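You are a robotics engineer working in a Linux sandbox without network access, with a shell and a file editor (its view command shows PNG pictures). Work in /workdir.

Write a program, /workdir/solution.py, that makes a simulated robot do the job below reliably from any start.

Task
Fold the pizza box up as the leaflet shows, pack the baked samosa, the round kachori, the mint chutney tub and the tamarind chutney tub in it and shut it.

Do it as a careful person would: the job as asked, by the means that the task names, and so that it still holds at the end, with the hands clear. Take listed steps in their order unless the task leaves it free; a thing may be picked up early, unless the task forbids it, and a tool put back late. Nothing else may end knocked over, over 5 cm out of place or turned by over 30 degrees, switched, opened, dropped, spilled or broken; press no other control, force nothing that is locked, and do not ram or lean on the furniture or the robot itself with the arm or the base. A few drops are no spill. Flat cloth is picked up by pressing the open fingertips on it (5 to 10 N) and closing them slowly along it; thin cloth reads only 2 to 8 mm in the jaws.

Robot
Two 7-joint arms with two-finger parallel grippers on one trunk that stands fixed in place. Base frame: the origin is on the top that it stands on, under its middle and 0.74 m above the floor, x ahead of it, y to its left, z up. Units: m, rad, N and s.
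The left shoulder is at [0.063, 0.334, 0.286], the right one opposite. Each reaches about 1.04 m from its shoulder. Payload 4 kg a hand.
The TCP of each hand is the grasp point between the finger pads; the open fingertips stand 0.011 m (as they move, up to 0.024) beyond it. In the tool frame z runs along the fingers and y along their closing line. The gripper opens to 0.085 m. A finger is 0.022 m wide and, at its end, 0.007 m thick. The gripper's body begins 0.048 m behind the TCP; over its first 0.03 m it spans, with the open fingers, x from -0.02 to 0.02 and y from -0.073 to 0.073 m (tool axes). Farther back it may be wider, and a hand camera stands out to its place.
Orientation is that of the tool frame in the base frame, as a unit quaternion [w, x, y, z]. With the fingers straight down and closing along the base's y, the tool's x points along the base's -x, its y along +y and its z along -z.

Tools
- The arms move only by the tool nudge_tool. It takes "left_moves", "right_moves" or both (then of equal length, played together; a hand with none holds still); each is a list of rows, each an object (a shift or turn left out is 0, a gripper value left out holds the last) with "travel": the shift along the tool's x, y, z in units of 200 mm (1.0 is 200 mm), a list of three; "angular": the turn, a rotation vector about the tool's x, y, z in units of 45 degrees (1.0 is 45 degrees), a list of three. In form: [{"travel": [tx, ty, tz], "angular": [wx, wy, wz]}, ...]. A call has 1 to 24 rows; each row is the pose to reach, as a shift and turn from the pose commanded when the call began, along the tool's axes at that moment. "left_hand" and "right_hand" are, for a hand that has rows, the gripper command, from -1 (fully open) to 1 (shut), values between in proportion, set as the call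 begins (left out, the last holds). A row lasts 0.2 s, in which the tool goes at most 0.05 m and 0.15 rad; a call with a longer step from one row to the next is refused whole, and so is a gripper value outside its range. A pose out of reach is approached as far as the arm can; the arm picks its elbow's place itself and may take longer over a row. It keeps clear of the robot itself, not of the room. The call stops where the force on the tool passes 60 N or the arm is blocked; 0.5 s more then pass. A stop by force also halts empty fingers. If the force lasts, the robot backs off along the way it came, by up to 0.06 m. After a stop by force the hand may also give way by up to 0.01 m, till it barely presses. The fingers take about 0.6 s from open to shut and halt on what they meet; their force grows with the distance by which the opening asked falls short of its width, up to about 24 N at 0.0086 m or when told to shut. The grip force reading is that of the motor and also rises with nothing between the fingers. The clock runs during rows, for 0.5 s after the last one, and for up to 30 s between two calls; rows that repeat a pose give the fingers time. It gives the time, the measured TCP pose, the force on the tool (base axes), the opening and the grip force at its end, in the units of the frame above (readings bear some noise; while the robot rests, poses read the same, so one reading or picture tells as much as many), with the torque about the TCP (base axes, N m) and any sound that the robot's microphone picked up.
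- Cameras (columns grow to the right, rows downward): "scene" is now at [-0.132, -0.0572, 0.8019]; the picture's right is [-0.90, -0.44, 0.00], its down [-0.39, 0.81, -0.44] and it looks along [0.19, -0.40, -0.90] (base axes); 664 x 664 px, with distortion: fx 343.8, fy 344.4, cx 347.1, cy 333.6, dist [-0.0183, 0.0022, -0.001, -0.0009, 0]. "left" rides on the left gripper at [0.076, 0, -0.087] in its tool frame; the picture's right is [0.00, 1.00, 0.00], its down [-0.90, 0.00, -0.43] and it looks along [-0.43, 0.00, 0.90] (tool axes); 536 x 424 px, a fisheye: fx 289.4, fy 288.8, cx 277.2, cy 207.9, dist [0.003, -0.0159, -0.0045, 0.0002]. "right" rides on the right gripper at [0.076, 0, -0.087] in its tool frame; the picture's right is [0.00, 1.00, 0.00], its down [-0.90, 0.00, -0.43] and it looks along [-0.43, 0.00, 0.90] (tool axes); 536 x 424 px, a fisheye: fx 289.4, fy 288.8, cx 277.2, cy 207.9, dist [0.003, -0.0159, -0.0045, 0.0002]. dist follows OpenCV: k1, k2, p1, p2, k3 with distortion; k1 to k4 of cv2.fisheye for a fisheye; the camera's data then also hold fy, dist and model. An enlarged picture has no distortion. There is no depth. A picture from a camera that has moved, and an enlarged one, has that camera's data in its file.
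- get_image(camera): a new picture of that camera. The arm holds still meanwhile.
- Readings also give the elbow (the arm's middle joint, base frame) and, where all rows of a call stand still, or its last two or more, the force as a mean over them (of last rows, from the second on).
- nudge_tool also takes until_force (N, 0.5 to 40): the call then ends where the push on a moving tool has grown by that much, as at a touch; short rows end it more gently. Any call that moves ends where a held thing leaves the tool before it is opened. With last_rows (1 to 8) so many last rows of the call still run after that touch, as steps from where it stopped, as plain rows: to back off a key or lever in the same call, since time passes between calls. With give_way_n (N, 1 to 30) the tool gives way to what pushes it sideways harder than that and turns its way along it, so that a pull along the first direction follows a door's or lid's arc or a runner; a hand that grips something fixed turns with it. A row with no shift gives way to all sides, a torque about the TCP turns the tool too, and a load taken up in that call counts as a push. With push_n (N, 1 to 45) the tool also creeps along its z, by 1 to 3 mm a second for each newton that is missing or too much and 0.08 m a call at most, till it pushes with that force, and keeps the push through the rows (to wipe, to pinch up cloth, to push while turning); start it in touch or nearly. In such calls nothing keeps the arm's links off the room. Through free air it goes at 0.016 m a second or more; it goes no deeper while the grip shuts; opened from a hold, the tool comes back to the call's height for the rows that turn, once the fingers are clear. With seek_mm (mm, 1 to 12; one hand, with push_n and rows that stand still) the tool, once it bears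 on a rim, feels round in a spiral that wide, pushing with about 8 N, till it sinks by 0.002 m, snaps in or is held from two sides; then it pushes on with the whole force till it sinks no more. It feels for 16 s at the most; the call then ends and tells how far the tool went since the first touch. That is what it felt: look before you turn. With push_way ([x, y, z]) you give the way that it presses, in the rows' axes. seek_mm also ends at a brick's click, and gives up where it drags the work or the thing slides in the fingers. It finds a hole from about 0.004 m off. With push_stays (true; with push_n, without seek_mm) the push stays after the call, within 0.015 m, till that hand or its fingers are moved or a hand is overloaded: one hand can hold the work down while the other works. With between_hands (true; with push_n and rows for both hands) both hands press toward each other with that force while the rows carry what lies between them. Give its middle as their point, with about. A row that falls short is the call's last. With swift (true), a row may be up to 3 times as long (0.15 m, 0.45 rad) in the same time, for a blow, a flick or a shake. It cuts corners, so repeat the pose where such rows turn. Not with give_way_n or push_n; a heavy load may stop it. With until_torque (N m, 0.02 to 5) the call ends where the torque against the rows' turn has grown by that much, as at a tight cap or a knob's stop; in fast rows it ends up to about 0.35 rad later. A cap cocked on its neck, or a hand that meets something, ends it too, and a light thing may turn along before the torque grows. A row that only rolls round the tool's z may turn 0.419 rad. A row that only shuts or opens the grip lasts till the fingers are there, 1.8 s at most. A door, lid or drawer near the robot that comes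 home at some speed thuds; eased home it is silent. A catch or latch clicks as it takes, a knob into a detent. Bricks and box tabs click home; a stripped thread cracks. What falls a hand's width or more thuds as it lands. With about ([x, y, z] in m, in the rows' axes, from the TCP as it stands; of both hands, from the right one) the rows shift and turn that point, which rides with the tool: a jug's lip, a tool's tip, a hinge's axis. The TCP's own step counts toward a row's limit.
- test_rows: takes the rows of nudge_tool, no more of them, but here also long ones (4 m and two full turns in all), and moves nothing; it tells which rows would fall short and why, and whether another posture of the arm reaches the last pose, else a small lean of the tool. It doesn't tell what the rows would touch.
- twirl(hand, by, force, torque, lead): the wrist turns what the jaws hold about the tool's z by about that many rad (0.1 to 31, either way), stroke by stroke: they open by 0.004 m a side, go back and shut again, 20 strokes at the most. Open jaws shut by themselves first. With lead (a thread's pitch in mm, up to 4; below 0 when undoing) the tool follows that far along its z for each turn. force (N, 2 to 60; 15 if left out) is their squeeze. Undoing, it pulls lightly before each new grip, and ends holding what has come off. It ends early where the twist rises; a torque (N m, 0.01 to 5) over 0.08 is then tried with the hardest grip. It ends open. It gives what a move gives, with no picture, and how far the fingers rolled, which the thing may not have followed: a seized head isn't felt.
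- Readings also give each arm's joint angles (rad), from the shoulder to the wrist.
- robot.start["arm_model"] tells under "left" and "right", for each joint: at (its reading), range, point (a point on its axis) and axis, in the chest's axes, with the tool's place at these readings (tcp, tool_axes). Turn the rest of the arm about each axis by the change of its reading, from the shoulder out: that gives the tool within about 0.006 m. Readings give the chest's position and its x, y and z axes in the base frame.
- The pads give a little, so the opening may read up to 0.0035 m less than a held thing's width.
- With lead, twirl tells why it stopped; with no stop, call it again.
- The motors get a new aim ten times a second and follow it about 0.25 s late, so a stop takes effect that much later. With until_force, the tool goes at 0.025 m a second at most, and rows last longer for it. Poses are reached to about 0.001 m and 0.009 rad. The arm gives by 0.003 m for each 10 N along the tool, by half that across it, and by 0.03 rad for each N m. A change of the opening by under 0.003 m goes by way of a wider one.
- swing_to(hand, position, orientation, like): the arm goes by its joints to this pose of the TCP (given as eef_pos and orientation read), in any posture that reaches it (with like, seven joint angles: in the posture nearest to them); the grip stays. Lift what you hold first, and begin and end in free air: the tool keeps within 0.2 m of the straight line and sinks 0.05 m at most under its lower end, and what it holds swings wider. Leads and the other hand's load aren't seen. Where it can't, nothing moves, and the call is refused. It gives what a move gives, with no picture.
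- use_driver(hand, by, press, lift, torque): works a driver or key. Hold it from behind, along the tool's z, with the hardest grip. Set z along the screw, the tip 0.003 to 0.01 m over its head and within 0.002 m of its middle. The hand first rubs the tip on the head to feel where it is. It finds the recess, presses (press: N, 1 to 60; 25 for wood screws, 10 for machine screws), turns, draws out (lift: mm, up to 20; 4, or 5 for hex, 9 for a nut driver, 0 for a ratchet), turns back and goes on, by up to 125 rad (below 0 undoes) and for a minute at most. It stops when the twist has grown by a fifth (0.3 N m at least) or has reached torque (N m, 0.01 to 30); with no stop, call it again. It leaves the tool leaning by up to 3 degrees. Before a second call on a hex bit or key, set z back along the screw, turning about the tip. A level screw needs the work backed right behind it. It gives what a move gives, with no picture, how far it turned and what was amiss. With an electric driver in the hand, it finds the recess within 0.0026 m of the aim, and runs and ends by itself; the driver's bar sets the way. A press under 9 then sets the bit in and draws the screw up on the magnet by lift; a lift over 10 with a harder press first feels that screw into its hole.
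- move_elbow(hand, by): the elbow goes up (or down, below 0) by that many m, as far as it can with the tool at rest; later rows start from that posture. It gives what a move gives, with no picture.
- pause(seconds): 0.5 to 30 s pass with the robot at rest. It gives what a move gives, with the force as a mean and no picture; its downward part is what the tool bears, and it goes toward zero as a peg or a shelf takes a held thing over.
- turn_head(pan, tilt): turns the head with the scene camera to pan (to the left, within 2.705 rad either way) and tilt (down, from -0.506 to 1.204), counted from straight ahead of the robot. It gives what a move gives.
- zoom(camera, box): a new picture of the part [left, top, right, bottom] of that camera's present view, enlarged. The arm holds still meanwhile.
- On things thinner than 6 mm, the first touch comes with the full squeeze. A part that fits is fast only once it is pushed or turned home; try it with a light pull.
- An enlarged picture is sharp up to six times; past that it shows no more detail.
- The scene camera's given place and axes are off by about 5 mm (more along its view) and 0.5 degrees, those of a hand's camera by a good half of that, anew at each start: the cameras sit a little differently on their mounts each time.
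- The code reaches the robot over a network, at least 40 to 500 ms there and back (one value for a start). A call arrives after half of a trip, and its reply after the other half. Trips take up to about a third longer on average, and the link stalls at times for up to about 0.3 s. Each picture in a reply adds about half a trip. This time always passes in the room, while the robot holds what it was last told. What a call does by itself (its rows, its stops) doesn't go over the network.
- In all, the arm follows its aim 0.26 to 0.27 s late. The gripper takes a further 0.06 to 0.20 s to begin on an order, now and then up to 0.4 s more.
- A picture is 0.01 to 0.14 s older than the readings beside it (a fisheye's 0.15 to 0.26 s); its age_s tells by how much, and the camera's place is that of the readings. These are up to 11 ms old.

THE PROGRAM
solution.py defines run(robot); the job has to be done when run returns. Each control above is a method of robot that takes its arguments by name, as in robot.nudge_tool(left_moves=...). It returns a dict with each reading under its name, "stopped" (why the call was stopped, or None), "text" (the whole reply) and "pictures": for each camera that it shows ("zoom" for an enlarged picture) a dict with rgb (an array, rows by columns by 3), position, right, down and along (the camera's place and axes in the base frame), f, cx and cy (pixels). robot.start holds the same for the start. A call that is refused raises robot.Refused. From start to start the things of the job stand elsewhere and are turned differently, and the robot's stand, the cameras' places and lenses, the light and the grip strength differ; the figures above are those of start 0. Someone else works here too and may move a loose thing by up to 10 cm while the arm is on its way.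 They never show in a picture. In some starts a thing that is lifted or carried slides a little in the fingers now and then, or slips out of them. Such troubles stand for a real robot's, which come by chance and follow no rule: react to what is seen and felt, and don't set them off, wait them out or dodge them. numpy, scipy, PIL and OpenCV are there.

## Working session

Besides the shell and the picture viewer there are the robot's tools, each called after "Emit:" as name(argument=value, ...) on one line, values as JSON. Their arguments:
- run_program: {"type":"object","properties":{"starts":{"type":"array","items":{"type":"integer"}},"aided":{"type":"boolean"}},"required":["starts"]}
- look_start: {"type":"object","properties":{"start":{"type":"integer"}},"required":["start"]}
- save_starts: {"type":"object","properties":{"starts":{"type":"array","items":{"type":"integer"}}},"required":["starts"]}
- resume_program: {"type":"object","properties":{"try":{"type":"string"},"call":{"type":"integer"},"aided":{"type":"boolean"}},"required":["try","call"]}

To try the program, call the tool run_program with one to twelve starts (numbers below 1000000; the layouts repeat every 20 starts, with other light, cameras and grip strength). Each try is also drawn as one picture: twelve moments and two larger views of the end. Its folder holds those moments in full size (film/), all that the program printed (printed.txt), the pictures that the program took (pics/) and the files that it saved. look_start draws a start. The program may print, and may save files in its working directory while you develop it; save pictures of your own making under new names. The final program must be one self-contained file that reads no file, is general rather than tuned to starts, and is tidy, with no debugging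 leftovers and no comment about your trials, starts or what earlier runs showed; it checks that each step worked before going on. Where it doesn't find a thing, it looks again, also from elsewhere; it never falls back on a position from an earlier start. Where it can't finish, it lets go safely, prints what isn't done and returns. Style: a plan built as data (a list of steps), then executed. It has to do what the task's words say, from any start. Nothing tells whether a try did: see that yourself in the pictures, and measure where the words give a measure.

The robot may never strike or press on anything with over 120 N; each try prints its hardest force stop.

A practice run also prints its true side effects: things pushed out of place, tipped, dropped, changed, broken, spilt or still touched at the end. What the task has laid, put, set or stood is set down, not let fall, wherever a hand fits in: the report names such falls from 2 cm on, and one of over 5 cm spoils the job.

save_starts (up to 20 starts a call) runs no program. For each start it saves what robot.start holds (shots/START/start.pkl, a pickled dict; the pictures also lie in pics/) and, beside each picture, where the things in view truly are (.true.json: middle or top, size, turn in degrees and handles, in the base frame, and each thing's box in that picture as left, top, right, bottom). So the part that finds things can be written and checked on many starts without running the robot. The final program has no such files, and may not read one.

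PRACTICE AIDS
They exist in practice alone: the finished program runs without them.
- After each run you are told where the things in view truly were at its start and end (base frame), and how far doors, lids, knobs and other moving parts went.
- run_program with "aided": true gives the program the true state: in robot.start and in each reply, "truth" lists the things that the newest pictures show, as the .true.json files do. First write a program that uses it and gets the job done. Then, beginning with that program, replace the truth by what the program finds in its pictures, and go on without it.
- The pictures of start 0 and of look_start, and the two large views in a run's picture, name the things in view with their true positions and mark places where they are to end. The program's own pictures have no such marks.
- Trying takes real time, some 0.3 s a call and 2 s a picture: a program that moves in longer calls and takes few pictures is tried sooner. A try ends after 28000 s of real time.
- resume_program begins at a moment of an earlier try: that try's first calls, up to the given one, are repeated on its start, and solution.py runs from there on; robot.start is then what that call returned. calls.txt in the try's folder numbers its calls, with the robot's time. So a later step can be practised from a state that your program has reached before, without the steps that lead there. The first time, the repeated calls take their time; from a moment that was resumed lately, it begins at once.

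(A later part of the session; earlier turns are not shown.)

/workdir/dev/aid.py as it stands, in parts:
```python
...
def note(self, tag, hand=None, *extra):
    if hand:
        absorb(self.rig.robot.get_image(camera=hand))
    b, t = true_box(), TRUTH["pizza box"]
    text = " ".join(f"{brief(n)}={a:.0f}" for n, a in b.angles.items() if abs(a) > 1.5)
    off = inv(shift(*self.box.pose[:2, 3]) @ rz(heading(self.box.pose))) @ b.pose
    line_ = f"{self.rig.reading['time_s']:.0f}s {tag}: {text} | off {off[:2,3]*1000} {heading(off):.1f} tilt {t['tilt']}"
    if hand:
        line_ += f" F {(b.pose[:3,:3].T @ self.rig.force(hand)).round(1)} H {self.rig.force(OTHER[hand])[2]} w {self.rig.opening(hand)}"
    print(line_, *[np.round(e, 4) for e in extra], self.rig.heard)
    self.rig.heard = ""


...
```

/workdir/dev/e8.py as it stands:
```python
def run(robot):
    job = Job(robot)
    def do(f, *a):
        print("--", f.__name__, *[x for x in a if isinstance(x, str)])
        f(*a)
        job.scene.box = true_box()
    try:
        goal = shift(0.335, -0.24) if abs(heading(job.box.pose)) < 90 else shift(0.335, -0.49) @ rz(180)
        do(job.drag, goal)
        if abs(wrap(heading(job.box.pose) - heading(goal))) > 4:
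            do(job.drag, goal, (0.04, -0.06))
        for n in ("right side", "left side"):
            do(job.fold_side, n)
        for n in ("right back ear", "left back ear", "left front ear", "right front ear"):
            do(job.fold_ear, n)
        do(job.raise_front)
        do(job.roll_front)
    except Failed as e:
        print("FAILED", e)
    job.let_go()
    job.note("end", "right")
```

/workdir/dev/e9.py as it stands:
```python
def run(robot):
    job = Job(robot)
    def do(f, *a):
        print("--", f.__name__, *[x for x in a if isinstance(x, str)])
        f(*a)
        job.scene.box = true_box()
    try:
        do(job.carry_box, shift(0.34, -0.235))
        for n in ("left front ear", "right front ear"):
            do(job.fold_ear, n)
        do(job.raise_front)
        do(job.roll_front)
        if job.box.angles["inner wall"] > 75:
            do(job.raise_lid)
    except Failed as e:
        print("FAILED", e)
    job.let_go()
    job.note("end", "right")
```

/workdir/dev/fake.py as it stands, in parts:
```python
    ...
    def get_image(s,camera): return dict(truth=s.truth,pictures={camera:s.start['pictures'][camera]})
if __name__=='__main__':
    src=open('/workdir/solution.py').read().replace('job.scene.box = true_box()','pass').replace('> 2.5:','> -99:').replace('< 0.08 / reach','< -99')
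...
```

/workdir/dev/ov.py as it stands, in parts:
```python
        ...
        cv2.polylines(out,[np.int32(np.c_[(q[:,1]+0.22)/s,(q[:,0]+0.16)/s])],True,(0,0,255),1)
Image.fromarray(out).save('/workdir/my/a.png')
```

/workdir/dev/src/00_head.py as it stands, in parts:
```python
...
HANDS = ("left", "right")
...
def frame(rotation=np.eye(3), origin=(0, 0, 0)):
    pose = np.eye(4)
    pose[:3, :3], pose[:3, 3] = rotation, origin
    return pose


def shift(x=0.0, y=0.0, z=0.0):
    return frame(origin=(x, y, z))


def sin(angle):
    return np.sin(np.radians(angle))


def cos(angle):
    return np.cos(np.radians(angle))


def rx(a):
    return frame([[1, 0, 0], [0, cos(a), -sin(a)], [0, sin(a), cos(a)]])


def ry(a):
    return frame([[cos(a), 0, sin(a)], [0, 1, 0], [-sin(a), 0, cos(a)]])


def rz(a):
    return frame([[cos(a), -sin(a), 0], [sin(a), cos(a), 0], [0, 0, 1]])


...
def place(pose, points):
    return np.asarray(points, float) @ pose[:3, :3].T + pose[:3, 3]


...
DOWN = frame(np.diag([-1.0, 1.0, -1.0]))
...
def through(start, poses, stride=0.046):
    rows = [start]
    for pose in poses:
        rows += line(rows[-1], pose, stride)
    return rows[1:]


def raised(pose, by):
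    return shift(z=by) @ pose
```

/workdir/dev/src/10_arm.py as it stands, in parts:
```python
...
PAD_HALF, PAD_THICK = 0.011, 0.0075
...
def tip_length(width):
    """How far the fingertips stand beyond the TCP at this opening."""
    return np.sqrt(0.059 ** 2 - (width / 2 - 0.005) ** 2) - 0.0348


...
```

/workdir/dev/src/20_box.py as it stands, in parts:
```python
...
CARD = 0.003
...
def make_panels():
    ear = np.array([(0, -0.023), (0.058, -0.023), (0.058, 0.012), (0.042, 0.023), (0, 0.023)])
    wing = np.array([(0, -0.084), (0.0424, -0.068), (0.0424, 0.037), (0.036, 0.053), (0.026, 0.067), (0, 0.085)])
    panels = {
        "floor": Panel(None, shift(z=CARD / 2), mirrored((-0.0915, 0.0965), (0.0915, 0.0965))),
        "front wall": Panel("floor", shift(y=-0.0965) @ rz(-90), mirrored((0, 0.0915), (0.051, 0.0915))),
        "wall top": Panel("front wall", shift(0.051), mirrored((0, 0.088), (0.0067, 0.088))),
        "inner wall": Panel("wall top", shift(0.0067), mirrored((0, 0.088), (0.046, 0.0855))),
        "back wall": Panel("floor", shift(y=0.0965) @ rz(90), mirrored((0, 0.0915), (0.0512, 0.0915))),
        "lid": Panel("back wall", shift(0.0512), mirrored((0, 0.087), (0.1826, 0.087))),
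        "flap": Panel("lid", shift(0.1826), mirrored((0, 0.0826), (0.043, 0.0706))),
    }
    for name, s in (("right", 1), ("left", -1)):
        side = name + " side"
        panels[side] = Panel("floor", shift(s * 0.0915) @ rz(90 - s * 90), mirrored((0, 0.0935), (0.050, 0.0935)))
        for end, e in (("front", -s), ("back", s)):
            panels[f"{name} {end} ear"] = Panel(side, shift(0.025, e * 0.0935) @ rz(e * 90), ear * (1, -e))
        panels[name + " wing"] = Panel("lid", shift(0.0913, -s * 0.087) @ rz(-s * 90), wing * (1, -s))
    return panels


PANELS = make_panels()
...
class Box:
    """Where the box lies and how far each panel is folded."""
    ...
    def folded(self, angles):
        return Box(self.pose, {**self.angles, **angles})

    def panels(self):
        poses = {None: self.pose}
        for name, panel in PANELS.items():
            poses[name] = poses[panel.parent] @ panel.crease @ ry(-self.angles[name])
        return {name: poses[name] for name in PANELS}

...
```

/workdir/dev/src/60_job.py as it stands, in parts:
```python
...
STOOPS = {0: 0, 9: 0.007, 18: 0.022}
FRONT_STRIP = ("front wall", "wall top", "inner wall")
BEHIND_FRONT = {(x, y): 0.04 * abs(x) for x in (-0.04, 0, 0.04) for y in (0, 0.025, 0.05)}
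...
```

```bash
cd /workdir; cat > dev/sim.py <<'EOF'
# my own rough MuJoCo model of the card and two floating hands, for trying out strokes
import glob, numpy as np, mujoco, cv2
from scipy.spatial import ConvexHull
S = {}
exec("".join(open(f).read() for f in sorted(glob.glob('/workdir/dev/src/[0-2]*.py'))), S)
globals().update({k: v for k, v in S.items() if not k.startswith('__')})
np.set_printoptions(precision=3, suppress=True, linewidth=200)
def s(v): return " ".join("%.6g" % x for x in np.ravel(v))
def quat(P):
    x, y, z, w = Rotation.from_matrix(P[:3, :3]).as_quat(); return s([w, x, y, z])
NAMES = [n for n in PANELS if n != "floor"]
def brief(n): return "".join(w[0] for w in n.split()) if n != "flap" else "fl"
ITEMS = dict(a=(0.028, 0.0135), b=(0.028, 0.013), c=(0.024, 0.016), d=(0.024, 0.016))
def make(mu, pad_mu, fixed, items, edge):
    assets = []
    def mesh(name, v): assets.append(f'<mesh name="{name}" vertex="{s(v)}"/>'); return f'type="mesh" mesh="{name}"'
    def body(n):
        p = PANELS[n]; v = [(x, y, z) for x, y in p.outline for z in (-CARD / 2, CARD / 2)]
        o = p.outline
        if len(o) == 4 and abs(o[0, 1] - o[1, 1]) < 1e-9: g = f'type="box" pos="{s(list((o.min(0)+o.max(0))/2)+[0])}" size="{s(list((o.max(0)-o.min(0))/2)+[CARD/2])}"'
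        else: g = mesh(brief(n), v)
        j = ('' if fixed else '<freejoint name="box"/>') if n == "floor" else f'<joint name="{n}" axis="0 -1 0" range="-172 172" armature="{2e-5 if "ear" in n else 6e-5}" damping="{.001 if "ear" in n else .004}" solreflimit=".004 1" solreffriction=".004 1" solimpfriction=".99 .999 .001"/>'
        return (f'<body name="{n}" pos="{s(p.crease[:3,3])}" quat="{quat(p.crease)}">{j}<geom name="{n}" {g} density="{500 if n=="floor" and 0 else 170}" friction="{mu}"/>'
                + "".join(body(c) for c in PANELS if PANELS[c].parent == n) + '</body>')
    hands = acts = eq = ""
    for h in HANDS:
        fing = ""
        for sg, t in ((1, "p"), (-1, "m")):
            fol = [(x, sg * y, z) for x in (-.0115, .0115) for y, z in ((.004, -.020), (.009, -.020), (.004, -.040), (.018, -.035), (.012, -.066), (.040, -.046), (.040, -.062))]
            fing += f'''<body name="{h}{t}"><joint name="{h}{t}y" type="slide" axis="0 {sg} 0" armature="1" damping="250"/><joint name="{h}{t}z" type="slide" axis="0 0 1" armature="1"/>
              <geom name="{h}{t}pad" class="h" type="box" size=".011 .00375 .01875" pos="0 {sg*.00375} -.01875" priority="1" friction="{pad_mu}"/>
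              <geom name="{h}{t}fol" class="h" {mesh(h+t, fol)}/><geom name="{h}{t}cou" class="h" type="box" size=".0135 .008 .02" pos="0 {sg*.036} -.078"/></body>'''
            acts += f'<position name="{h}{t}y" joint="{h}{t}y" kp="5600" forcerange="-24 24"/><position name="{h}{t}z" joint="{h}{t}z" kp="50000" kv="300"/>'
        eq += f'<joint joint1="{h}py" joint2="{h}my" solref=".004 1"/>'
        js = "".join(f'<joint name="{h}{i}" type="slide" axis="{s(np.eye(3)[i])}" frictionloss="1.0" armature="3" solimpfriction=".99 .999 .001"/>' for i in range(3)) + "".join(f'<joint name="{h}{3+i}" axis="{s(np.eye(3)[2-i])}" armature=".03"/>' for i in range(3))
        acts += "".join(f'<position name="{h}{i}" joint="{h}{i}" kp="{2100 if i<3 else 33}" kv="{160 if i<3 else 2}"/>' for i in range(6))
        hands += f'''<body name="{h}0" gravcomp="1">{js}<inertial pos="0 0 0" mass=".01" diaginertia="1e-5 1e-5 1e-5"/><body name="{h}" quat="{quat(DOWN)}">
          <geom name="{h}body" class="h" type="box" size=".03 .0375 .04" pos="0 0 -.088"/><geom name="{h}wrist" class="h" type="box" size=".04 .04 .08" pos="0 0 -.2"/>
          <geom name="{h}cam" class="h" type="box" size=".014 .02 .015" pos=".076 0 -.1"/>{fing}</body></body>'''
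    food = "".join(f'<body name="{n}" pos="{.035*(1 if i%2 else -1)} {.035*(1 if i//2 else -1)} {z+.0031}"><freejoint/><geom name="{n}" type="box" size="{r*.85} {r*.85} {z}" mass="{items/4}" friction=".6"/></body>' for i, (n, (r, z)) in enumerate(ITEMS.items())) if items else ""
    box = body("floor")
    return f'''<mujoco><option timestep=".001" integrator="implicitfast" cone="elliptic" impratio="10"/>
    <default><geom solref=".003 1" solimp=".98 .999 .0005"/><default class="h"><geom mass="1e-4" contype="2" conaffinity="1" friction=".5"/></default></default>
    <asset>{"".join(assets)}</asset><worldbody><geom name="table" type="plane" size="1 1 .1" friction=".38" priority="2"/>{box}{food}{hands}</worldbody>
    <equality>{eq}</equality><actuator>{acts}</actuator></mujoco>'''

class Sim:
    def __init__(m_, rest={}, mu=0.5, pad_mu=0.7, fixed=False, items=0, err=0.0, seed=0, My=0.2, band=0.008, now={}, locked=False, edge=None):
        self = m_
        self.m = m = mujoco.MjModel.from_xml_string(make(mu, pad_mu, fixed, items, edge)); self.d = d = mujoco.MjData(m)
        self.rng = np.random.default_rng(seed); self.err = err
        self.J = np.array([m.joint(n).id for n in NAMES]); self.Q = m.jnt_qposadr[self.J]
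        self.My = np.array([My / 4 if "ear" in n else My for n in NAMES])
        m.dof_frictionloss[m.jnt_dofadr[self.J]] = band * self.My / 0.2
        self.rest = np.array([rest.get(n, 0.) for n in NAMES])
        self.peak = np.where(self.rest != 0, np.sign(self.rest) * (abs(self.rest) / .53 + 10), 20.)
        d.qpos[self.Q] = np.radians([now.get(n, r) for n, r in zip(NAMES, self.rest)])
        self.locked = locked; self.aim = {}; self.width = {}; self.film = []; self.t = 0; self.fmax = 0; self.bias = {h: np.zeros(3) for h in HANDS}
        self.A = {h: [m.actuator(f"{h}{i}").id for i in range(6)] for h in HANDS}
        self.HQ = {h: [m.joint(f"{h}{i}").qposadr[0] for i in range(6)] for h in HANDS}
        self.G = {h: [m.actuator(f"{h}{t}").id for t in ("py", "my", "pz", "mz")] for h in HANDS}
        self.GQ = {h: [m.joint(f"{h}{t}").qposadr[0] for t in ("py", "my", "pz", "mz")] for h in HANDS}
        self.put("left", shift(-.5, 0, .5) @ DOWN, 0); self.put("right", shift(.5, 0, .5) @ DOWN, 0)
    def six(self, h, P, near=None):
        e = Rotation.from_matrix(P[:3, :3] @ DOWN[:3, :3]).as_euler("ZYX")
        if near is not None: e[0] = near[3] + (e[0] - near[3] + np.pi) % (2 * np.pi) - np.pi
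        return np.r_[P[:3, 3], e]
    def put(self, h, P, w):
        d = self.d; d.qpos[self.HQ[h]] = d.ctrl[self.A[h]] = self.six(h, P); self.aim[h] = P; self.width[h] = w
        d.qpos[self.GQ[h]] = d.ctrl[self.G[h]] = [w / 2, w / 2, tip_length(w), tip_length(w)]; self.bias[h] = np.zeros(3); self.crease(); mujoco.mj_forward(self.m, d)
    def crease(self):
        m, d = self.m, self.d; a = np.degrees(d.qpos[self.Q])
        k = self.My / np.maximum(abs(self.peak - self.rest), 20)
        fwd = (abs(a) > abs(self.peak)) & (abs(k * (a - self.rest)) > self.My)
        self.peak = np.where(fwd, a, self.peak); self.rest = np.where(fwd, np.sign(a) * np.minimum(.53 * (abs(a) - 10), abs(a) - 20), self.rest)
        back = ~fwd & (abs(k * (a - self.rest)) > self.My * 1.001)
        self.rest = np.where(back, a - np.sign(a - self.rest) * self.My / k, self.rest)
        m.jnt_stiffness[self.J] = np.degrees(self.My / np.maximum(abs(self.peak - self.rest), 20)); m.qpos_spring[self.Q] = np.radians(self.rest)
        if not self.locked and abs(a[0] - 90) < 6 and abs(a[:3].sum() - 270) < 12:
            tip = place(inv(self.body("floor")) @ self.body("inner wall"), (0.046, 0, 0))
            if abs(tip[1] + .0898) < .002: self.locked = True
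        if self.locked: m.jnt_stiffness[self.J[:3]] = 10; m.qpos_spring[self.Q[:3]] = np.pi / 2
    def body(self, n):
        b = self.d.body(n); return frame(b.xmat.reshape(3, 3), b.xpos)
    def pose(self, h): return self.body(h)
    def opening(self, h): return self.d.qpos[self.GQ[h][:2]].sum()
    def force(self, h):
        f = np.zeros(3); c6 = np.zeros(6)
        for i, c in enumerate(self.d.contact):
            for g, sg in ((c.geom1, -1), (c.geom2, 1)):
                if self.m.geom(g).name.startswith(h) and " " not in self.m.geom(g).name:
                    mujoco.mj_contactForce(self.m, self.d, i, c6); f += sg * c.frame.reshape(3, 3).T @ c6[:3]
        return f
    def touching(self, least=1.0):
        out = {}; c6 = np.zeros(6)
        for i, c in enumerate(self.d.contact):
            mujoco.mj_contactForce(self.m, self.d, i, c6); k = "/".join(brief(n) if " " in n else n for n in (self.m.geom(c.geom1).name, self.m.geom(c.geom2).name))
            out[k] = out.get(k, 0) + c6[0]
        return " ".join(f"{k}:{v:.0f}" for k, v in out.items() if v > least)
    @property
    def angles(self): return dict(zip(NAMES, np.degrees(self.d.qpos[self.Q])))
    def box(self): return Box(self.body("floor") @ shift(z=-CARD / 2), self.angles)
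    def both(self, paths, widths={}, stride=0.046, after=0.3):
        rows = {h: through(self.aim[h], p, stride) for h, p in paths.items()}; d = self.d
        self.width.update(widths)
        for h in rows: self.bias[h] = 0.6 * self.bias[h] + 0.8 * self.rng.normal(0, self.err, 3)
        for i in range(max(map(len, rows.values())) + 1):
            a = {h: d.ctrl[self.A[h]].copy() for h in rows}; last = i == max(map(len, rows.values()))
            b = {h: self.six(h, shift(*self.bias[h]) @ r[min(i, len(r) - 1)], a[h]) for h, r in rows.items()}
            n = int(after * 100) if last else 20
            for k in range(n):
                for h in rows: d.ctrl[self.A[h]] = a[h] + (b[h] - a[h]) * (k + 1) / n
                for h in HANDS:
                    w = self.width[h]; g = d.ctrl[self.G[h][0]]; g += np.clip((w / 2 if w > 0 else -.005) - g, -.0007, .0007)
                    o = max(self.opening(h), 0); d.ctrl[self.G[h]] = [max(g, 0) if o < .001 else g] * 2 + [tip_length(o)] * 2
                self.crease(); mujoco.mj_step(self.m, d, 10)
            self.fmax = max([self.fmax] + [norm(self.force(h)) for h in rows])
        for h, r in rows.items(): self.aim[h] = r[-1]
    def go(self, h, poses, width=None, stride=0.046, after=0.3): self.both({h: poses}, {} if width is None else {h: width}, stride, after)
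    def text(self, only=None): return " ".join(f"{brief(n)}={a:.0f}" for n, a in self.angles.items() if abs(a) > 1.5 and (only is None or brief(n) in only.split())) + " LOCK" * self.locked
    def note(self, tag, h=None, only=None):
        print(tag, self.text(only), *(["F", self.force(h).round(1)] if h else []), "|", self.touching()); self.snap(tag)
    def snap(self, tag):
        m, d = self.m, self.d; faces = []
        for g in range(1, m.ngeom):
            if m.geom_type[g] == 6: v = np.array([(x, y, z) for x in (-1, 1) for y in (-1, 1) for z in (-1, 1)]) * m.geom_size[g]
            else: i = m.geom_dataid[g]; v = m.mesh_vert[m.mesh_vertadr[i]:m.mesh_vertadr[i] + m.mesh_vertnum[i]]
            n = m.geom(g).name
            faces.append((v @ d.geom_xmat[g].reshape(3, 3).T + d.geom_xpos[g], (0, 0, 200) if "ear" in n else (0, 150, 0) if "wing" in n else (200, 0, 200) if "side" in n else (0, 90, 160) if n in PANELS else (200, 120, 0) if n.startswith("left") else (60, 60, 60)))
        self.film.append((tag, faces))
    def save(self, views=((90, 0),), centre=(0, 0, .05), span=.3, size=330, cols=4):
        ims = []
        for tag, faces in self.film:
            for az, el in views:
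                r, u = np.array([cos(az), sin(az), 0]), np.array([-sin(az) * sin(el), cos(az) * sin(el), cos(el)])
                im = np.full((size, size, 3), 255, np.uint8)
                for v, col in faces:
                    p = np.c_[(v - centre) @ r, -(v - centre) @ u] / span * size + size / 2
                    cv2.polylines(im, [cv2.convexHull((p * 16).astype(np.int32))], True, col, 1, cv2.LINE_AA, 4)
                cv2.putText(im, str(tag), (3, 12), 0, .45, (0, 0, 0)); im[-1] = im[:, -1] = 128; ims.append(im)
        ims += [ims[0] * 0 + 255] * (-len(ims) % cols)
        cv2.imwrite('/workdir/my/a.png', np.vstack([np.hstack(ims[i:i + cols]) for i in range(0, len(ims), cols)]))
def poker(spot, lean=0, stoop=0, flip=1):
    return (spot @ rx(lean) @ ry(-stoop) @ shift(PAD_HALF, PAD_THICK * np.sign(lean), tip_length(0)) @ rz(90 + 90 * flip) @ DOWN)
def back_face(crease, u, z, width, lean=0, stoop=0, flip=1):
    return (crease @ shift(u, 0, z) @ rx(lean) @ ry(-stoop) @ shift(width / 2 + PAD_THICK, PAD_HALF * np.sign(lean), tip_length(width)) @ rz(90 * flip) @ DOWN)
B0 = Box(np.eye(4))
EOF
cat > dev/t1.py <<'EOF'
from sim import *
import time
t0=time.time()
for mu in (0.3,0.5,0.8):
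    s=Sim(fixed=True,mu=mu,now={"right side":60},rest={"right side":40})
    f=lambda u,z: poker(B0.crease("right side")@shift(u,0,z))
    arc=lambda a,r=0.041: f(r*cos(a)+.0015*sin(a),r*sin(a)-.0015*cos(a))
    s.put("right",arc(55),0)
    s.go("right",[arc(a) for a in (65,78,92,106,120,134)]); s.note("134","right")
    s.go("right",[arc(a) for a in (148,160,172,172)]); s.note("crush","right")
    for dz in (5,10,15):
        s.go("right",[raised(arc(172),-dz/1000)]); s.note(dz,"right")
    s.go("right",[arc(a) for a in range(158,60,-13)]); s.note("rel","right")
print(time.time()-t0)
EOF
cd dev; python3 t1.py
```

```text
134  F [0. 0. 0.] | floor/rs:113
crush  F [0. 0. 0.] | floor/rs:112
5  F [0. 0. 0.] | floor/rs:112
10  F [ 0.9 -0.   8.6] | floor/rs:112 floor/rightppad:4 floor/rightmpad:4
15  F [ 0.9 -0.  18.9] | floor/rs:112 floor/rightppad:9 floor/rightmpad:9
rel  F [0. 0. 0.] | floor/rs:112
134  F [0. 0. 0.] | floor/rs:113
crush  F [0. 0. 0.] | floor/rs:112
5  F [0. 0. 0.] | floor/rs:112
10  F [0.9 0.  8.6] | floor/rs:112 floor/rightppad:4 floor/rightmpad:4
15  F [ 0.9  0.  18.9] | floor/rs:112 floor/rightppad:9 floor/rightmpad:9
rel  F [0. 0. 0.] | floor/rs:112
134  F [0. 0. 0.] | floor/rs:113
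crush  F [0. 0. 0.] | floor/rs:112
5  F [0. 0. 0.] | floor/rs:112
10  F [0.9 0.  8.6] | floor/rs:112 floor/rightppad:4 floor/rightmpad:4
15  F [ 0.9  0.  18.9] | floor/rs:112 floor/rightppad:9 floor/rightmpad:9
rel  F [0. 0. 0.] | floor/rs:112
0.9910221099853516
```

```bash
cd /workdir/dev; python3 - <<'EOF'
s=open('sim.py').read()
s=s.replace("""('' if fixed else '<freejoint name="box"/>')""","""'<freejoint name="box"/>'""").replace('{500 if n=="floor" and 0 else 170}','{170*(250 if n=="floor" and fixed else 1)}')
open('sim.py','w').write(s)
EOF
python3 t1.py
```

```text
134 rs=113 rfe=-7 rbe=-7 F [21.9 -0.1 13.5] | table/floor:51 table/fw:2 table/bw:3 table/ls:1 floor/rfe:161 floor/rbe:161 fw/rfe:33 bw/rbe:35 rs/rightppad:13 rs/rightmpad:13
crush rs=117 rfe=-24 rbe=-24 F [36.3 -0.  58.1] | table/floor:92 table/fw:3 table/bw:5 table/ls:2 floor/rfe:498 floor/rbe:493 rs/rightppad:29 rs/rightmpad:30
5 rs=144 rfe=-90 rbe=-90 F [ 3.8  0.2 32.4] | table/floor:67 table/fw:2 table/bw:4 table/ls:1 floor/rfe:294 floor/rbe:300 rs/rightppad:14 rs/rightmpad:14
10 rs=143 rfe=-90 rbe=-90 F [26.9  0.  53. ] | table/floor:87 table/fw:3 table/bw:5 table/ls:2 floor/rfe:632 floor/rbe:644 rs/rightppad:29 rs/rightmpad:29
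15 rs=144 rfe=-90 rbe=-90 F [ 8.9 -0.  55. ] | table/floor:89 table/fw:3 table/bw:5 table/ls:2 floor/rfe:255 floor/rbe:659 rs/rightppad:25 rs/rightmpad:25
rel rs=85 rfe=-43 rbe=-43 F [0. 0. 0.] | table/floor:38 table/fw:1 table/bw:2 table/ls:1
134 rs=113 rfe=-7 rbe=-7 F [21.9 -0.  13.5] | table/floor:51 table/fw:2 table/bw:3 table/ls:1 floor/rfe:160 floor/rbe:160 fw/rfe:34 bw/rbe:36 rs/rightppad:13 rs/rightmpad:13
crush rs=117 rfe=-22 rbe=-22 F [36.7  0.  58.3] | table/floor:92 table/fw:3 table/bw:6 table/ls:2 floor/rfe:495 floor/rbe:493 rs/rightppad:30 rs/rightmpad:30
5 rs=126 rfe=-59 rbe=-59 F [15.2  0.  43. ] | table/floor:78 table/fw:3 table/bw:5 table/ls:2 floor/rfe:434 floor/rbe:430 rs/rightppad:19 rs/rightmpad:19
10 rs=144 rfe=-90 rbe=-90 F [ 0.8 -0.  30.4] | table/floor:66 table/fw:2 table/bw:4 table/ls:1 floor/rfe:305 floor/rbe:305 rs/rightppad:12 rs/rightmpad:12
15 rs=145 rfe=-90 rbe=-90 F [70.3 -0.1 86.6] | table/floor:122 table/fw:5 table/bw:7 table/ls:2 floor/rfe:1205 floor/rbe:1205 rs/rightppad:56 rs/rightmpad:56
rel rs=85 rfe=-43 rbe=-43 F [0. 0. 0.] | table/floor:38 table/fw:1 table/bw:2 table/ls:1
134 rs=113 rfe=-7 rbe=-7 F [21.9  0.  13.5] | table/floor:51 table/fw:2 table/bw:3 table/ls:1 floor/rfe:160 floor/rbe:160 fw/rfe:34 bw/rbe:36 rs/rightppad:12 rs/rightmpad:13
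crush rs=117 rfe=-21 rbe=-21 F [36.9 -0.1 58.4] | table/floor:92 table/fw:3 table/bw:6 table/ls:2 floor/rfe:494 floor/rbe:491 rs/rightppad:29 rs/rightmpad:30
5 rs=123 rfe=-51 rbe=-51 F [24.   0.  60.6] | table/floor:94 table/fw:4 table/bw:6 table/ls:2 floor/rfe:579 floor/rbe:573 rs/rightppad:27 rs/rightmpad:27
10 rs=143 rfe=-90 rbe=-90 F [24.  -0.  56.2] | table/floor:90 table/fw:3 table/bw:6 table/ls:2 floor/rfe:626 floor/rbe:622 rs/rightppad:30 rs/rightmpad:30
15 rs=144 rfe=-90 rbe=-90 F [34.5 -0.  66.7] | table/floor:99 table/fw:4 table/bw:6 table/ls:2 floor/rfe:756 floor/rbe:761 rs/rightppad:37 rs/rightmpad:37
rel rs=85 rfe=-43 rbe=-43 F [0. 0. 0.] | table/floor:38 table/fw:1 table/bw:2 table/ls:1
5.827131748199463
```

```bash
cd /workdir/dev; python3 - <<'EOF'
s=open('sim.py').read()
s=s.replace('solref=".003 1" solimp=".98 .999 .0005"','solref="{SOFT[0]} 1" solimp="{SOFT[1]} {SOFT[2]} .001"').replace("def make(","SOFT = [.003, .98, .999]\ndef make(")
open('sim.py','w').write(s)
EOF
cat > t1.py <<'EOF'
from sim import *
import sim
for soft in ((.004,.95,.99),(.006,.95,.99),(.01,.95,.99),(.004,.9,.95),(.01,.9,.95)):
  for mu in (0.3,0.6):
    sim.SOFT[:]=soft; print(soft,mu)
    s=Sim(fixed=True,mu=mu,now={"right side":60},rest={"right side":40})
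    f=lambda u,z: poker(B0.crease("right side")@shift(u,0,z))
    arc=lambda a,r=0.041: f(r*cos(a)+.0015*sin(a),r*sin(a)-.0015*cos(a))
    s.put("right",arc(55),0)
    s.go("right",[arc(a) for a in (65,78,92,106,120,134)])
    s.go("right",[arc(a) for a in (148,160,172,172)]); s.note("crush","right")
    s.go("right",[raised(arc(172),-.01)]); s.note(10,"right")
EOF
python3 t1.py
```

```text
(0.004, 0.95, 0.99) 0.3
crush rs=155 rfe=-90 rbe=-90 F [13.5 -0.  24.3] | table/floor:61 table/fw:2 table/bw:4 table/ls:1 floor/rfe:255 floor/rbe:255 rs/rightppad:14 rs/rightmpad:14
10 rs=163 rfe=-90 rbe=-90 F [22.5 -0.  57.8] | table/floor:91 table/fw:4 table/bw:6 table/ls:2 floor/rfe:649 floor/rbe:649 rs/rightppad:31 rs/rightmpad:31
(0.004, 0.95, 0.99) 0.6
crush rs=155 rfe=-90 rbe=-90 F [ 6.5 -0.  20.1] | table/floor:57 table/fw:2 table/bw:3 table/ls:1 floor/rfe:118 floor/rbe:255 rs/rightppad:10 rs/rightmpad:10
10 rs=164 rfe=-90 rbe=-90 F [16.6 -0.  44. ] | table/floor:78 table/fw:3 table/bw:5 table/ls:2 floor/rfe:699 floor/rbe:266 rs/rightppad:23 rs/rightmpad:23
(0.006, 0.95, 0.99) 0.3
crush rs=159 rfe=-90 rbe=-90 F [ 7.6 -0.  16.5] | table/floor:54 table/fw:2 table/bw:3 table/ls:1 floor/rfe:203 floor/rbe:87 rs/rightppad:9 rs/rightmpad:9
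10 rs=167 rfe=-90 rbe=-90 F [-2.   0.  19.2] | table/floor:57 table/fw:2 table/bw:3 table/ls:1 floor/rfe:136 floor/rbe:143 rs/rightppad:9 rs/rightmpad:9
(0.006, 0.95, 0.99) 0.6
crush rs=159 rfe=-90 rbe=-90 F [11.9 -0.  20. ] | table/floor:57 table/fw:2 table/bw:4 table/ls:1 floor/rfe:200 floor/rbe:200 rs/rightppad:11 rs/rightmpad:11
10 rs=169 rfe=-90 rbe=-90 F [ 7.2  0.  28.3] | table/floor:64 table/fw:2 table/bw:4 table/ls:1 floor/rfe:143 floor/rbe:380 rs/rightppad:15 rs/rightmpad:15
(0.01, 0.95, 0.99) 0.3
crush rs=164 rfe=-90 rbe=-90 F [ 4.4 -0.  11.4] | table/floor:49 table/fw:2 table/bw:3 table/ls:1 floor/rfe:110 floor/rbe:51 rs/rightppad:6 rs/rightmpad:6
10 rs=172 rfe=-90 rbe=-90 F [ 0.7 -0.  18.7] | table/floor:55 table/fw:2 table/bw:3 table/ls:1 floor/rfe:64 floor/rbe:150 rs/rightppad:9 rs/rightmpad:9
(0.01, 0.95, 0.99) 0.6
crush rs=164 rfe=-90 rbe=-90 F [ 7.2 -0.  13.3] | table/floor:51 table/fw:2 table/bw:3 table/ls:1 floor/rfe:109 floor/rbe:109 rs/rightppad:7 rs/rightmpad:7
10 rs=172 rfe=-90 rbe=-90 F [ 0.8 -0.  19. ] | table/floor:56 table/fw:2 table/bw:3 table/ls:1 floor/rfe:66 floor/rbe:150 rs/rightppad:9 rs/rightmpad:9
(0.004, 0.9, 0.95) 0.3
crush rs=162 rfe=-90 rbe=-90 F [ 6.7 -0.  12.9] | table/floor:51 table/fw:2 table/bw:3 table/ls:1 floor/rfe:133 floor/rbe:64 rs/rightppad:7 rs/rightmpad:7
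10 rs=172 rfe=-90 rbe=-90 F [ 3.9 -0.  20.7] | table/floor:58 table/fw:2 table/bw:4 table/ls:1 floor/rfe:187 floor/rbe:88 rs/rightppad:10 rs/rightmpad:10
(0.004, 0.9, 0.95) 0.6
crush rs=162 rfe=-90 rbe=-90 F [ 4.9 -0.  13.3] | table/floor:51 table/fw:2 table/bw:3 table/ls:1 floor/rfe:133 floor/rbe:66 rs/rightppad:7 rs/rightmpad:7
10 rs=172 rfe=-90 rbe=-90 F [ 2.   0.  20.1] | table/floor:57 table/fw:2 table/bw:4 table/ls:1 floor/rfe:83 floor/rbe:186 rs/rightppad:10 rs/rightmpad:10
(0.01, 0.9, 0.95) 0.3
crush rs=165 rfe=-25 rbe=-27 F [ 3.1 -0.   8.8] | table/floor:47 table/fw:2 table/bw:3 table/ls:1 floor/rfe:28 floor/rbe:28 fw/rfe:12 bw/rbe:11 rs/rightppad:5 rs/rightmpad:5
10 rs=172 rfe=-34 rbe=-34 F [ 2.4 -0.  19.9] | table/floor:56 table/fw:2 table/bw:4 table/rs:1 table/ls:1 floor/rfe:30 floor/rbe:30 fw/rfe:9 bw/rbe:9 rs/rightppad:10 rs/rightmpad:10
(0.01, 0.9, 0.95) 0.6
crush rs=165 rfe=-25 rbe=-27 F [ 3.1 -0.   8.8] | table/floor:47 table/fw:2 table/bw:3 table/ls:1 floor/rfe:28 floor/rbe:28 fw/rfe:12 bw/rbe:11 rs/rightppad:5 rs/rightmpad:5
10 rs=172 rfe=-34 rbe=-34 F [ 2.4 -0.  19.9] | table/floor:56 table/fw:2 table/bw:4 table/rs:1 table/ls:1 floor/rfe:30 floor/rbe:30 fw/rfe:9 bw/rbe:9 rs/rightppad:10 rs/rightmpad:10
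```

```bash
cd /workdir; for r in 020 021 022 023 024; do echo == $r; grep -E "crush|rs=1[0-9][0-9]|ls=1[0-9][0-9]" runs/${r}_start3/printed.txt | cut -c1-160 | head -8; done
```

```text
== 020
== 021
== 022
== 023
29s crushed: rs=162 rfe=-78 rbe=-78 | off [-0.9278 -1.0673] 0.0 tilt 0 F [ 4.1 -4.9 32.7] H 36.6 w 0.0 
== 024
63s crushed: rs=83 rfe=-37 rbe=-37 ls=149 lfe=-31 lbe=-31 | off [ 3.0624 -0.7883] -1.0 tilt 0 F [-8.5  8.1 25.1] H 43.4 w 0.0 
```

```bash
cd /workdir/dev; sed -i 's/^SOFT = .*/SOFT = [.005, .95, .99]/' sim.py; cat > t2.py <<'EOF'
from sim import *
import sim,sys
FS=("front wall", "wall top", "inner wall")
C=B0.crease("front wall")
def on(angles,along,face=-1):
    b=B0.folded(dict(zip(FS,angles))); return place(inv(C)@b.panels()["inner wall"],(along,0,face*CARD/2))[::2]
def f(u,z,stoop=0): return poker(C@shift(u,0,z),0,stoop)
def start(side=80,ear=72,**k):
    return Sim(fixed=True,rest={"right side":side,"left side":side,"right front ear":ear,"left front ear":ear,"right back ear":85,"left back ear":85},**k)
O="fw wt iw rs rfe"
def lift(s,edge=.1037,lean=.0055,scrub=20,down=-.003):
    def arc(inward,sink,angles): return [f((edge-inward)*cos(a),max((edge-inward)*sin(a)-sink,down)) for a in angles]
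    s.put("right",f(edge+.009,.004),0)
    s.go("right",[f(edge+.009,down)]); s.go("right",[f(edge-.004,down)],stride=.006); s.note("caught","right",O)
    s.go("right",arc(lean,.002,scrub*np.array([0,.2,.45,.7,1])));s.note("scrub","right",O)
    s.go("right",arc(lean,.002,scrub*np.array([1,.65]))+[f(edge+.004,.3*edge*sin(scrub)),f(edge+.005,down)]);s.note("back","right",O)
    s.go("right",[f(edge,down)]+arc(.7*lean,.0045,(0,8,14,21))+arc(.5*lean,.0045,(30,41,53,65)));s.note("lifted","right",O)
if __name__=="__main__":
    s=start(75,70); lift(s)
    strip=lambda *st:[f(*on(a,.035)) for a in st]
    s.go("right",strip((70,10,10),(82,10,10),(92,12,12),(94,26,14),(94,40,14),(92,52,13)));s.note("up","right",O)
    s.go("right",strip((89,63,12),(86,74,11),(86,84,10),(86,84,10)));s.note("over","right",O)
    s.go("right",strip((78,75,8),(68,65,5),(56,54,2),(45,42,0),(38,33,0))+[f(.05,.12)]);s.note("rel","right",O)
    s.save(centre=(0,-.12,.06),span=.22)
EOF
python3 t2.py
```

```text
caught rs=75 rfe=70 F [ 0.  -7.2  3.8] | table/floor:40 table/fw:2 table/bw:3 table/rightppad:2 table/rightmpad:2 rightppad/iw:3 rightmpad/iw:3
scrub fw=9 wt=11 iw=11 rs=75 rfe=70 F [-0.1 -8.4  1.8] | table/floor:44 table/bw:3 rightppad/iw:4 rightmpad/iw:4
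back rs=75 rfe=70 F [-0.   1.   2.6] | table/floor:40 table/fw:2 table/bw:3 table/rightppad:1 table/rightmpad:1
lifted rs=75 rfe=70 F [0. 0. 0.] | table/floor:40 table/fw:2 table/bw:3
up rs=75 rfe=70 F [0. 0. 0.] | table/floor:40 table/fw:2 table/bw:3
over rs=75 rfe=70 F [0. 0. 0.] | table/floor:40 table/fw:2 table/bw:3
rel rs=75 rfe=70 F [0. 0. 0.] | table/floor:40 table/fw:2 table/bw:3
```

```bash
cd /workdir/dev; sed -i 's/mirrored((0, 0.088), (0.046, 0.0855))/mirrored((0, 0.088), (0.049, 0.0855))/' src/20_box.py; sed -i 's/(0.046, 0, 0))/(0.049, 0, 0))/; s/pad_mu=0.7/pad_mu=0.8/' sim.py; sed -i 's/edge=.1037/edge=.1067/' t2.py; python3 t2.py
```

```text
caught rs=75 rfe=70 F [ 0.1 -7.1  3.8] | table/floor:40 table/fw:2 table/bw:3 table/rightppad:2 table/rightmpad:2 rightppad/iw:3 rightmpad/iw:3
scrub fw=8 wt=12 iw=11 rs=75 rfe=70 F [ 0.1 -8.1  1.8] | table/floor:44 table/bw:3 rightppad/iw:4 rightmpad/iw:4
back rs=75 rfe=70 F [-0.   1.   2.6] | table/floor:40 table/fw:2 table/bw:3 table/rightppad:1 table/rightmpad:1
lifted rs=75 rfe=70 F [0. 0. 0.] | table/floor:40 table/fw:2 table/bw:3
up rs=75 rfe=70 F [0. 0. 0.] | table/floor:40 table/fw:2 table/bw:3
over rs=75 rfe=70 F [0. 0. 0.] | table/floor:40 table/fw:2 table/bw:3
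rel rs=75 rfe=70 F [0. 0. 0.] | table/floor:40 table/fw:2 table/bw:3
```

```bash
cd /workdir/dev; cat > t3.py <<'EOF'
from t2 import *
s=start(80,72)
edge=.1067;down=-.003
s.put("right",f(edge+.009,.004),0)
s.go("right",[f(edge+.009,down)]); s.go("right",[f(edge-.004,down)],stride=.006)
R=.0557
for a,inw in ((0,.006),(10,.006),(20,.005),(30,.004),(45,.003),(60,.002),(75,.002),(90,.003),(110,.003),(130,.003),(150,.003),(165,.003)):
    s.go("right",[f(.051+(R-inw)*cos(a),max((R-inw)*sin(a)-.004,down))],after=.05);s.note(a,"right",O)
s.save(centre=(0,-.13,.05),span=.2)
EOF
python3 t3.py
```

```text
0 rs=80 rfe=72 F [  0.1 -11.    4.2] | table/floor:40 table/fw:2 table/bw:3 table/rightppad:2 table/rightmpad:2 rightppad/iw:5 rightmpad/iw:5
10 fw=2 rs=80 rfe=72 F [  0.1 -12.1  -0. ] | table/floor:41 table/fw:1 table/bw:2 rightppad/iw:6 rightmpad/iw:6
20 fw=3 wt=5 iw=4 rs=80 rfe=72 F [  0.1 -12.6   1.1] | table/floor:42 table/bw:2 rightppad/iw:6 rightmpad/iw:6
30 fw=2 wt=10 iw=10 rs=80 rfe=72 F [ -0.1 -12.5   2.4] | table/floor:43 table/fw:1 table/bw:2 rightppad/iw:6 rightmpad/iw:6
45 wt=19 iw=19 rs=80 rfe=72 F [  0.1 -11.6   3.8] | table/floor:44 table/fw:2 table/bw:3 rightppad/iw:6 rightmpad/iw:6
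60 wt=29 iw=28 rs=80 rfe=72 F [-0.1 -8.8  4.9] | table/floor:44 table/fw:3 table/bw:3 rightppad/iw:4 rightmpad/iw:4
75 wt=30 iw=45 rs=80 rfe=72 F [-0.1 -6.1  4.9] | table/floor:44 table/fw:3 table/bw:3 rightppad/iw:3 rightmpad/iw:3
90 fw=2 wt=31 iw=61 rs=80 rfe=72 F [-0.  -4.7  3.7] | table/floor:44 table/fw:2 table/bw:3 rightppad/iw:2 rightmpad/iw:2
110 fw=3 wt=35 iw=78 rs=80 rfe=72 F [-0.  -3.6  3.4] | table/floor:44 table/fw:1 table/bw:3 rightppad/iw:2 rightmpad/iw:2
130 fw=5 wt=42 iw=93 rs=80 rfe=72 F [-0.  -3.4  3.2] | table/floor:45 table/bw:3 rightppad/iw:2 rightmpad/iw:2
150 fw=8 wt=60 iw=96 rs=80 rfe=83 F [0. 0. 0.] | table/floor:42 table/bw:3
165 fw=4 wt=79 iw=94 rs=80 rfe=86 F [-0.  -3.3  3.7] | table/floor:45 table/bw:3 rightppad/iw:2 rightmpad/iw:2
```

```bash
cd /workdir/dev; cat > t4.py <<'EOF'
from t2 import *
def stroke(s,show=True,down=-.003,edge=.1067):
    s.put("right",f(edge+.009,.004),0)
    s.go("right",[f(edge+.009,down)]); s.go("right",[f(edge-.004,down)],stride=.006)
    R=.0557
    P=[(.051+(R-inw)*cos(a),max((R-inw)*sin(a)-.004,down)) for a,inw in ((0,.006),(10,.006),(20,.005),(30,.004),(45,.003),(60,.002),(75,.002))]
    for st in ((10,40,42),(25,42,45),(42,42,45),(58,42,45),(72,42,46)): P.append(on(st,.043))
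    for st in ((82,48,50),(85,56,60),(86,65,68),(87,74,76),(88,82,84),(90,90,90),(90,92,96)):
        u,z=on(st,.036); P.append((u-.022,z))
    for i,p in enumerate(P):
        s.go("right",[f(*p)],after=.05,stride=.02)
        if show and i>5: s.note(np.round(np.array(p)*1000),"right",O)
if __name__=="__main__":
    s=start(80,72); stroke(s)
    s.save(centre=(0,-.10,.05),span=.18)
EOF
python3 t4.py
```

```text
[65. 48.] wt=30 iw=45 rs=80 rfe=72 F [-0.1 -6.1  4.9] | table/floor:44 table/fw:3 table/bw:3 rightppad/iw:3 rightmpad/iw:3
[55. 57.] fw=6 wt=30 iw=53 rs=80 rfe=72 F [-0.1 -4.4  3.2] | table/floor:45 table/bw:3 rightppad/iw:2 rightmpad/iw:2
[34. 68.] fw=19 wt=37 iw=53 rs=80 rfe=72 F [ 0.  -3.8  1.5] | table/floor:43 table/bw:3 rightppad/iw:2 rightmpad/iw:2
[13. 75.] fw=35 wt=39 iw=52 rs=79 rfe=73 F [ 0.  -3.4  1.9] | table/floor:44 table/bw:3 rightppad/iw:2 rightmpad/iw:2
[-9. 76.] fw=51 wt=41 iw=51 rs=77 rfe=78 F [ 0.  -2.7  2.6] | table/floor:45 table/bw:3 rightppad/iw:2 rightmpad/iw:2
[-27.  71.] fw=64 wt=41 iw=51 rs=77 rfe=83 F [ 0.  -2.1  3.1] | table/floor:45 table/bw:3 rightppad/iw:2 rightmpad/iw:2
[-55.  57.] fw=90 wt=38 iw=49 rs=80 rfe=94 F [ 0.  -1.6  3.3] | table/floor:45 table/bw:3 rightppad/iw:2 rightmpad/iw:2
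[-57.  44.] fw=91 wt=39 iw=61 rs=80 rfe=96 F [ 0.  -7.5 14.8] | table/floor:56 table/bw:3 fw/rfe:6 fw/lfe:6 wt/rfe:2 wt/lfe:2 iw/rfe:19 iw/lfe:19 rightppad/iw:7 rightmpad/iw:7
[-53.  33.] fw=91 wt=33 iw=85 rs=81 rfe=94 F [ 0.  -3.7 20.5] | table/floor:62 table/bw:3 fw/rfe:4 fw/lfe:4 wt/rfe:13 wt/lfe:13 iw/rfe:37 iw/lfe:37 rightppad/iw:8 rightmpad/iw:8
[-47.  24.] fw=90 wt=33 iw=98 rs=81 rfe=92 F [-0.   2.2 27.8] | table/floor:69 table/bw:3 wt/rfe:43 wt/lfe:43 iw/rfe:64 iw/lfe:64 rightppad/iw:11 rightmpad/iw:11
[-38.  18.] fw=88 wt=37 iw=107 rs=82 rfe=90 F [-0.  10.2 30.5] | table/floor:72 table/bw:3 fw/rfe:4 fw/lfe:4 wt/rfe:70 wt/lfe:70 iw/rfe:87 iw/lfe:87 rightppad/iw:13 rightmpad/iw:13
[-30.  15.] fw=89 wt=42 iw=113 rs=83 rfe=90 F [-0.  17.7 28.4] | table/floor:70 table/bw:2 fw/rfe:7 fw/lfe:7 wt/rfe:93 wt/lfe:93 iw/rfe:99 iw/lfe:99 rightppad/iw:14 rightmpad/iw:14
[-25.  15.] fw=89 wt=48 iw=116 rs=84 rfe=90 F [-0.  20.2 22.9] | table/floor:65 table/bw:2 fw/rfe:8 fw/lfe:8 wt/rfe:102 wt/lfe:102 iw/rfe:95 iw/lfe:95 rightppad/iw:13 rightmpad/iw:13
```

```bash
cd /workdir/dev; cat > t5.py <<'EOF'
from t4 import *
for mu in (.3,.5,.7):
  for side in (80,83,86,89):
    s=start(side,75,mu=mu); stroke(s,False); s.note((mu,side),"right",O); print("   fmax",s.fmax.round(1))
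EOF
python3 t5.py | cut -c1-200
```

```text
(0.3, 80) fw=89 wt=101 iw=70 rs=90 rfe=90 F [-0.  16.2  7.9] | table/floor:50 table/bw:2 floor/iw:15 fw/rfe:1 fw/lfe:1 iw/rfe:6 iw/lfe:6 rightppad/iw:9 rightmpad/iw:9
   fmax 18.5
(0.3, 83) fw=89 wt=102 iw=69 rs=90 rfe=90 F [-0.  16.5  8. ] | table/floor:50 table/bw:2 floor/iw:15 fw/rfe:1 fw/lfe:1 iw/rfe:6 iw/lfe:6 rightppad/iw:9 rightmpad/iw:9
   fmax 18.9
(0.3, 86) fw=89 wt=102 iw=69 rs=90 rfe=90 F [-0.  16.5  8. ] | table/floor:50 table/bw:2 floor/iw:15 fw/rfe:1 fw/lfe:1 iw/rfe:6 iw/lfe:6 rightppad/iw:9 rightmpad/iw:9
   fmax 19.0
(0.3, 89) fw=89 wt=102 iw=69 rs=90 rfe=90 F [-0.  16.6  8. ] | table/floor:50 table/bw:2 floor/iw:15 fw/rfe:1 fw/lfe:1 iw/rfe:6 iw/lfe:6 rightppad/iw:9 rightmpad/iw:9
   fmax 19.0
(0.5, 80) fw=89 wt=48 iw=116 rs=84 rfe=90 F [-0.  20.2 23. ] | table/floor:65 table/bw:2 fw/rfe:8 fw/lfe:8 wt/rfe:102 wt/lfe:102 iw/rfe:95 iw/lfe:95 rightppad/iw:13 rightmpad/iw:13
   fmax 33.5
(0.5, 83) fw=89 wt=50 iw=116 rs=84 rfe=90 F [-0.  18.9 19.5] | table/floor:62 table/bw:2 fw/rfe:7 fw/lfe:7 wt/rfe:97 wt/lfe:97 iw/rfe:87 iw/lfe:87 rightppad/iw:12 rightmpad/iw:12
   fmax 30.1
(0.5, 86) fw=89 wt=91 iw=90 rs=88 rfe=90 LOCK F [-0.   8.9  4.4] | table/floor:47 table/bw:2 iw/rfe:2 iw/lfe:2 iw/rightpfol:4 iw/rightmfol:4
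   fmax 12.9
(0.5, 89) fw=89 wt=99 iw=75 rs=89 rfe=90 F [-0.  15.1  7.3] | table/floor:50 table/bw:2 floor/iw:10 fw/rfe:2 fw/lfe:2 wt/rfe:2 wt/lfe:2 iw/rfe:5 iw/lfe:5 rightppad/iw:8 rightmpad/iw:8
   fmax 16.8
(0.7, 80) fw=89 wt=96 iw=85 rs=89 rfe=90 LOCK F [-0.   7.4  5.2] | table/floor:47 table/bw:2 iw/rightpfol:4 iw/rightmfol:4
   fmax 77.0
(0.7, 83) fw=89 wt=46 iw=116 rs=83 rfe=90 F [-0.  21.3 26.5] | table/floor:69 table/bw:2 fw/rfe:8 fw/lfe:8 wt/rfe:106 wt/lfe:106 iw/rfe:102 iw/lfe:102 rightppad/iw:15 rightmpad/iw:15
   fmax 36.8
(0.7, 86) fw=89 wt=54 iw=116 rs=84 rfe=90 F [-0.  16.1 14.5] | table/floor:57 table/bw:2 fw/rfe:6 fw/lfe:6 wt/rfe:84 wt/lfe:84 iw/rfe:70 iw/lfe:70 rightppad/iw:9 rightmpad/iw:9
   fmax 24.7
(0.7, 89) fw=89 wt=89 iw=92 rs=90 rfe=90 LOCK F [  0.   21.7 -14.9] | table/floor:31 table/bw:2 iw/rfe:9 iw/lfe:9 iw/rightpfol:11 iw/rightmfol:11
   fmax 26.3
```

```bash
cd /workdir/dev; python3 - <<'EOF'
s=open('sim.py').read()
s=s.replace("""'<freejoint name="box"/>'""","""('' if fixed == 2 else '<freejoint name="box"/>')""")
s=s.replace("""friction="{mu}"/>'""","""friction="{mu}" {'contype="0" conaffinity="0"' if fixed == 2 and ("back" in n or "wing" in n or n in ("lid", "flap")) else ""}/>'""")
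s=s.replace("""    <equality>""","""    <contact>{"".join(f'<exclude body1="floor" body2="{n}"/>' for n in PANELS if PANELS[n].parent == "floor")}</contact><equality>""")
open('sim.py','w').write(s)
s=open('t2.py').read().replace("fixed=True","fixed=2");open('t2.py','w').write(s)
EOF
sed -i 's/(0.049, 0.0855)/(0.0485, 0.0855)/' src/20_box.py
cat > t6.py <<'EOF'
from t2 import *
import time
# replay of the poker stroke of run 027, to compare friction values
for mu in (.2,.35,.5,.7,1.0):
    s=start(75,70,mu=mu,now={"front wall":50,"wall top":8,"inner wall":8})
    s.put("right",f(.048,.090),0)
    strip=lambda *st:[f(*on(a,.035)) for a in st]
    t0=time.time()
    s.go("right",strip((70,10,10),(82,10,10),(92,12,12),(94,26,14),(94,40,14),(92,52,13)));s.note(mu,"right",O)
    s.go("right",strip((89,63,12),(86,74,11),(86,84,10),(86,84,10)));s.note("over","right",O)
print(time.time()-t0)
EOF
python3 t6.py | cut -c1-200
```

```text
0.2 fw=21 rs=75 rfe=72 F [0. 0. 0.] | 
over fw=21 rs=75 rfe=72 F [0. 0. 0.] | 
0.35 fw=21 rs=74 rfe=72 F [0. 0. 0.] | 
over fw=21 rs=74 rfe=72 F [0. 0. 0.] | 
0.5 fw=21 rs=74 rfe=72 F [0. 0. 0.] | 
over fw=21 rs=74 rfe=72 F [0. 0. 0.] | 
0.7 fw=21 rs=74 rfe=72 F [0. 0. 0.] | 
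over fw=21 rs=74 rfe=72 F [0. 0. 0.] | 
1.0 fw=21 rs=74 rfe=72 F [0. 0. 0.] | 
over fw=21 rs=74 rfe=72 F [0. 0. 0.] | 
0.07992005348205566
```

```bash
cd /workdir/dev; sed -i 's/s.put("right",f(.048,.090),0)/s.put("right",f(*on((49,8,8),.04)),0)/' t6.py; python3 t6.py | cut -c1-200
```

```text
0.2 fw=92 wt=42 iw=19 rs=77 rfe=102 F [ 0.  -0.4  5.9] | rightppad/iw:3 rightmpad/iw:3
over fw=85 wt=73 iw=19 rs=84 rfe=91 F [ 0.  -0.1  5.2] | rightppad/iw:3 rightmpad/iw:3
0.35 fw=92 wt=42 iw=19 rs=76 rfe=104 F [ 0.  -0.4  6.2] | iw/rfe:1 iw/lfe:1 rightppad/iw:3 rightmpad/iw:3
over fw=85 wt=73 iw=19 rs=84 rfe=98 F [ 0.  -0.1  5.6] | iw/rfe:1 iw/lfe:1 rightppad/iw:3 rightmpad/iw:3
0.5 fw=93 wt=41 iw=19 rs=75 rfe=105 F [ 0.  -0.2  6.6] | iw/rfe:2 iw/lfe:2 rightppad/iw:3 rightmpad/iw:3
over fw=86 wt=69 iw=21 rs=83 rfe=104 F [-0.   0.4  6.9] | iw/rfe:3 iw/lfe:3 rightppad/iw:3 rightmpad/iw:3
0.7 fw=93 wt=38 iw=20 rs=73 rfe=107 F [0.  0.1 7.5] | iw/rfe:2 iw/lfe:2 rightppad/iw:3 rightmpad/iw:3
over fw=91 wt=35 iw=49 rs=76 rfe=106 F [ 0.   3.2 13.6] | iw/rfe:15 iw/lfe:15 rightppad/iw:7 rightmpad/iw:7
1.0 fw=95 wt=26 iw=30 rs=72 rfe=107 F [-0.   0.6  8.8] | fw/rfe:3 fw/lfe:3 iw/rfe:4 iw/lfe:4 rightppad/iw:4 rightmpad/iw:4
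over fw=94 wt=21 iw=58 rs=74 rfe=108 F [ 0.   4.5 16.6] | fw/rfe:1 fw/lfe:1 iw/rfe:19 iw/lfe:19 rightppad/iw:8 rightmpad/iw:8
0.15273261070251465
```

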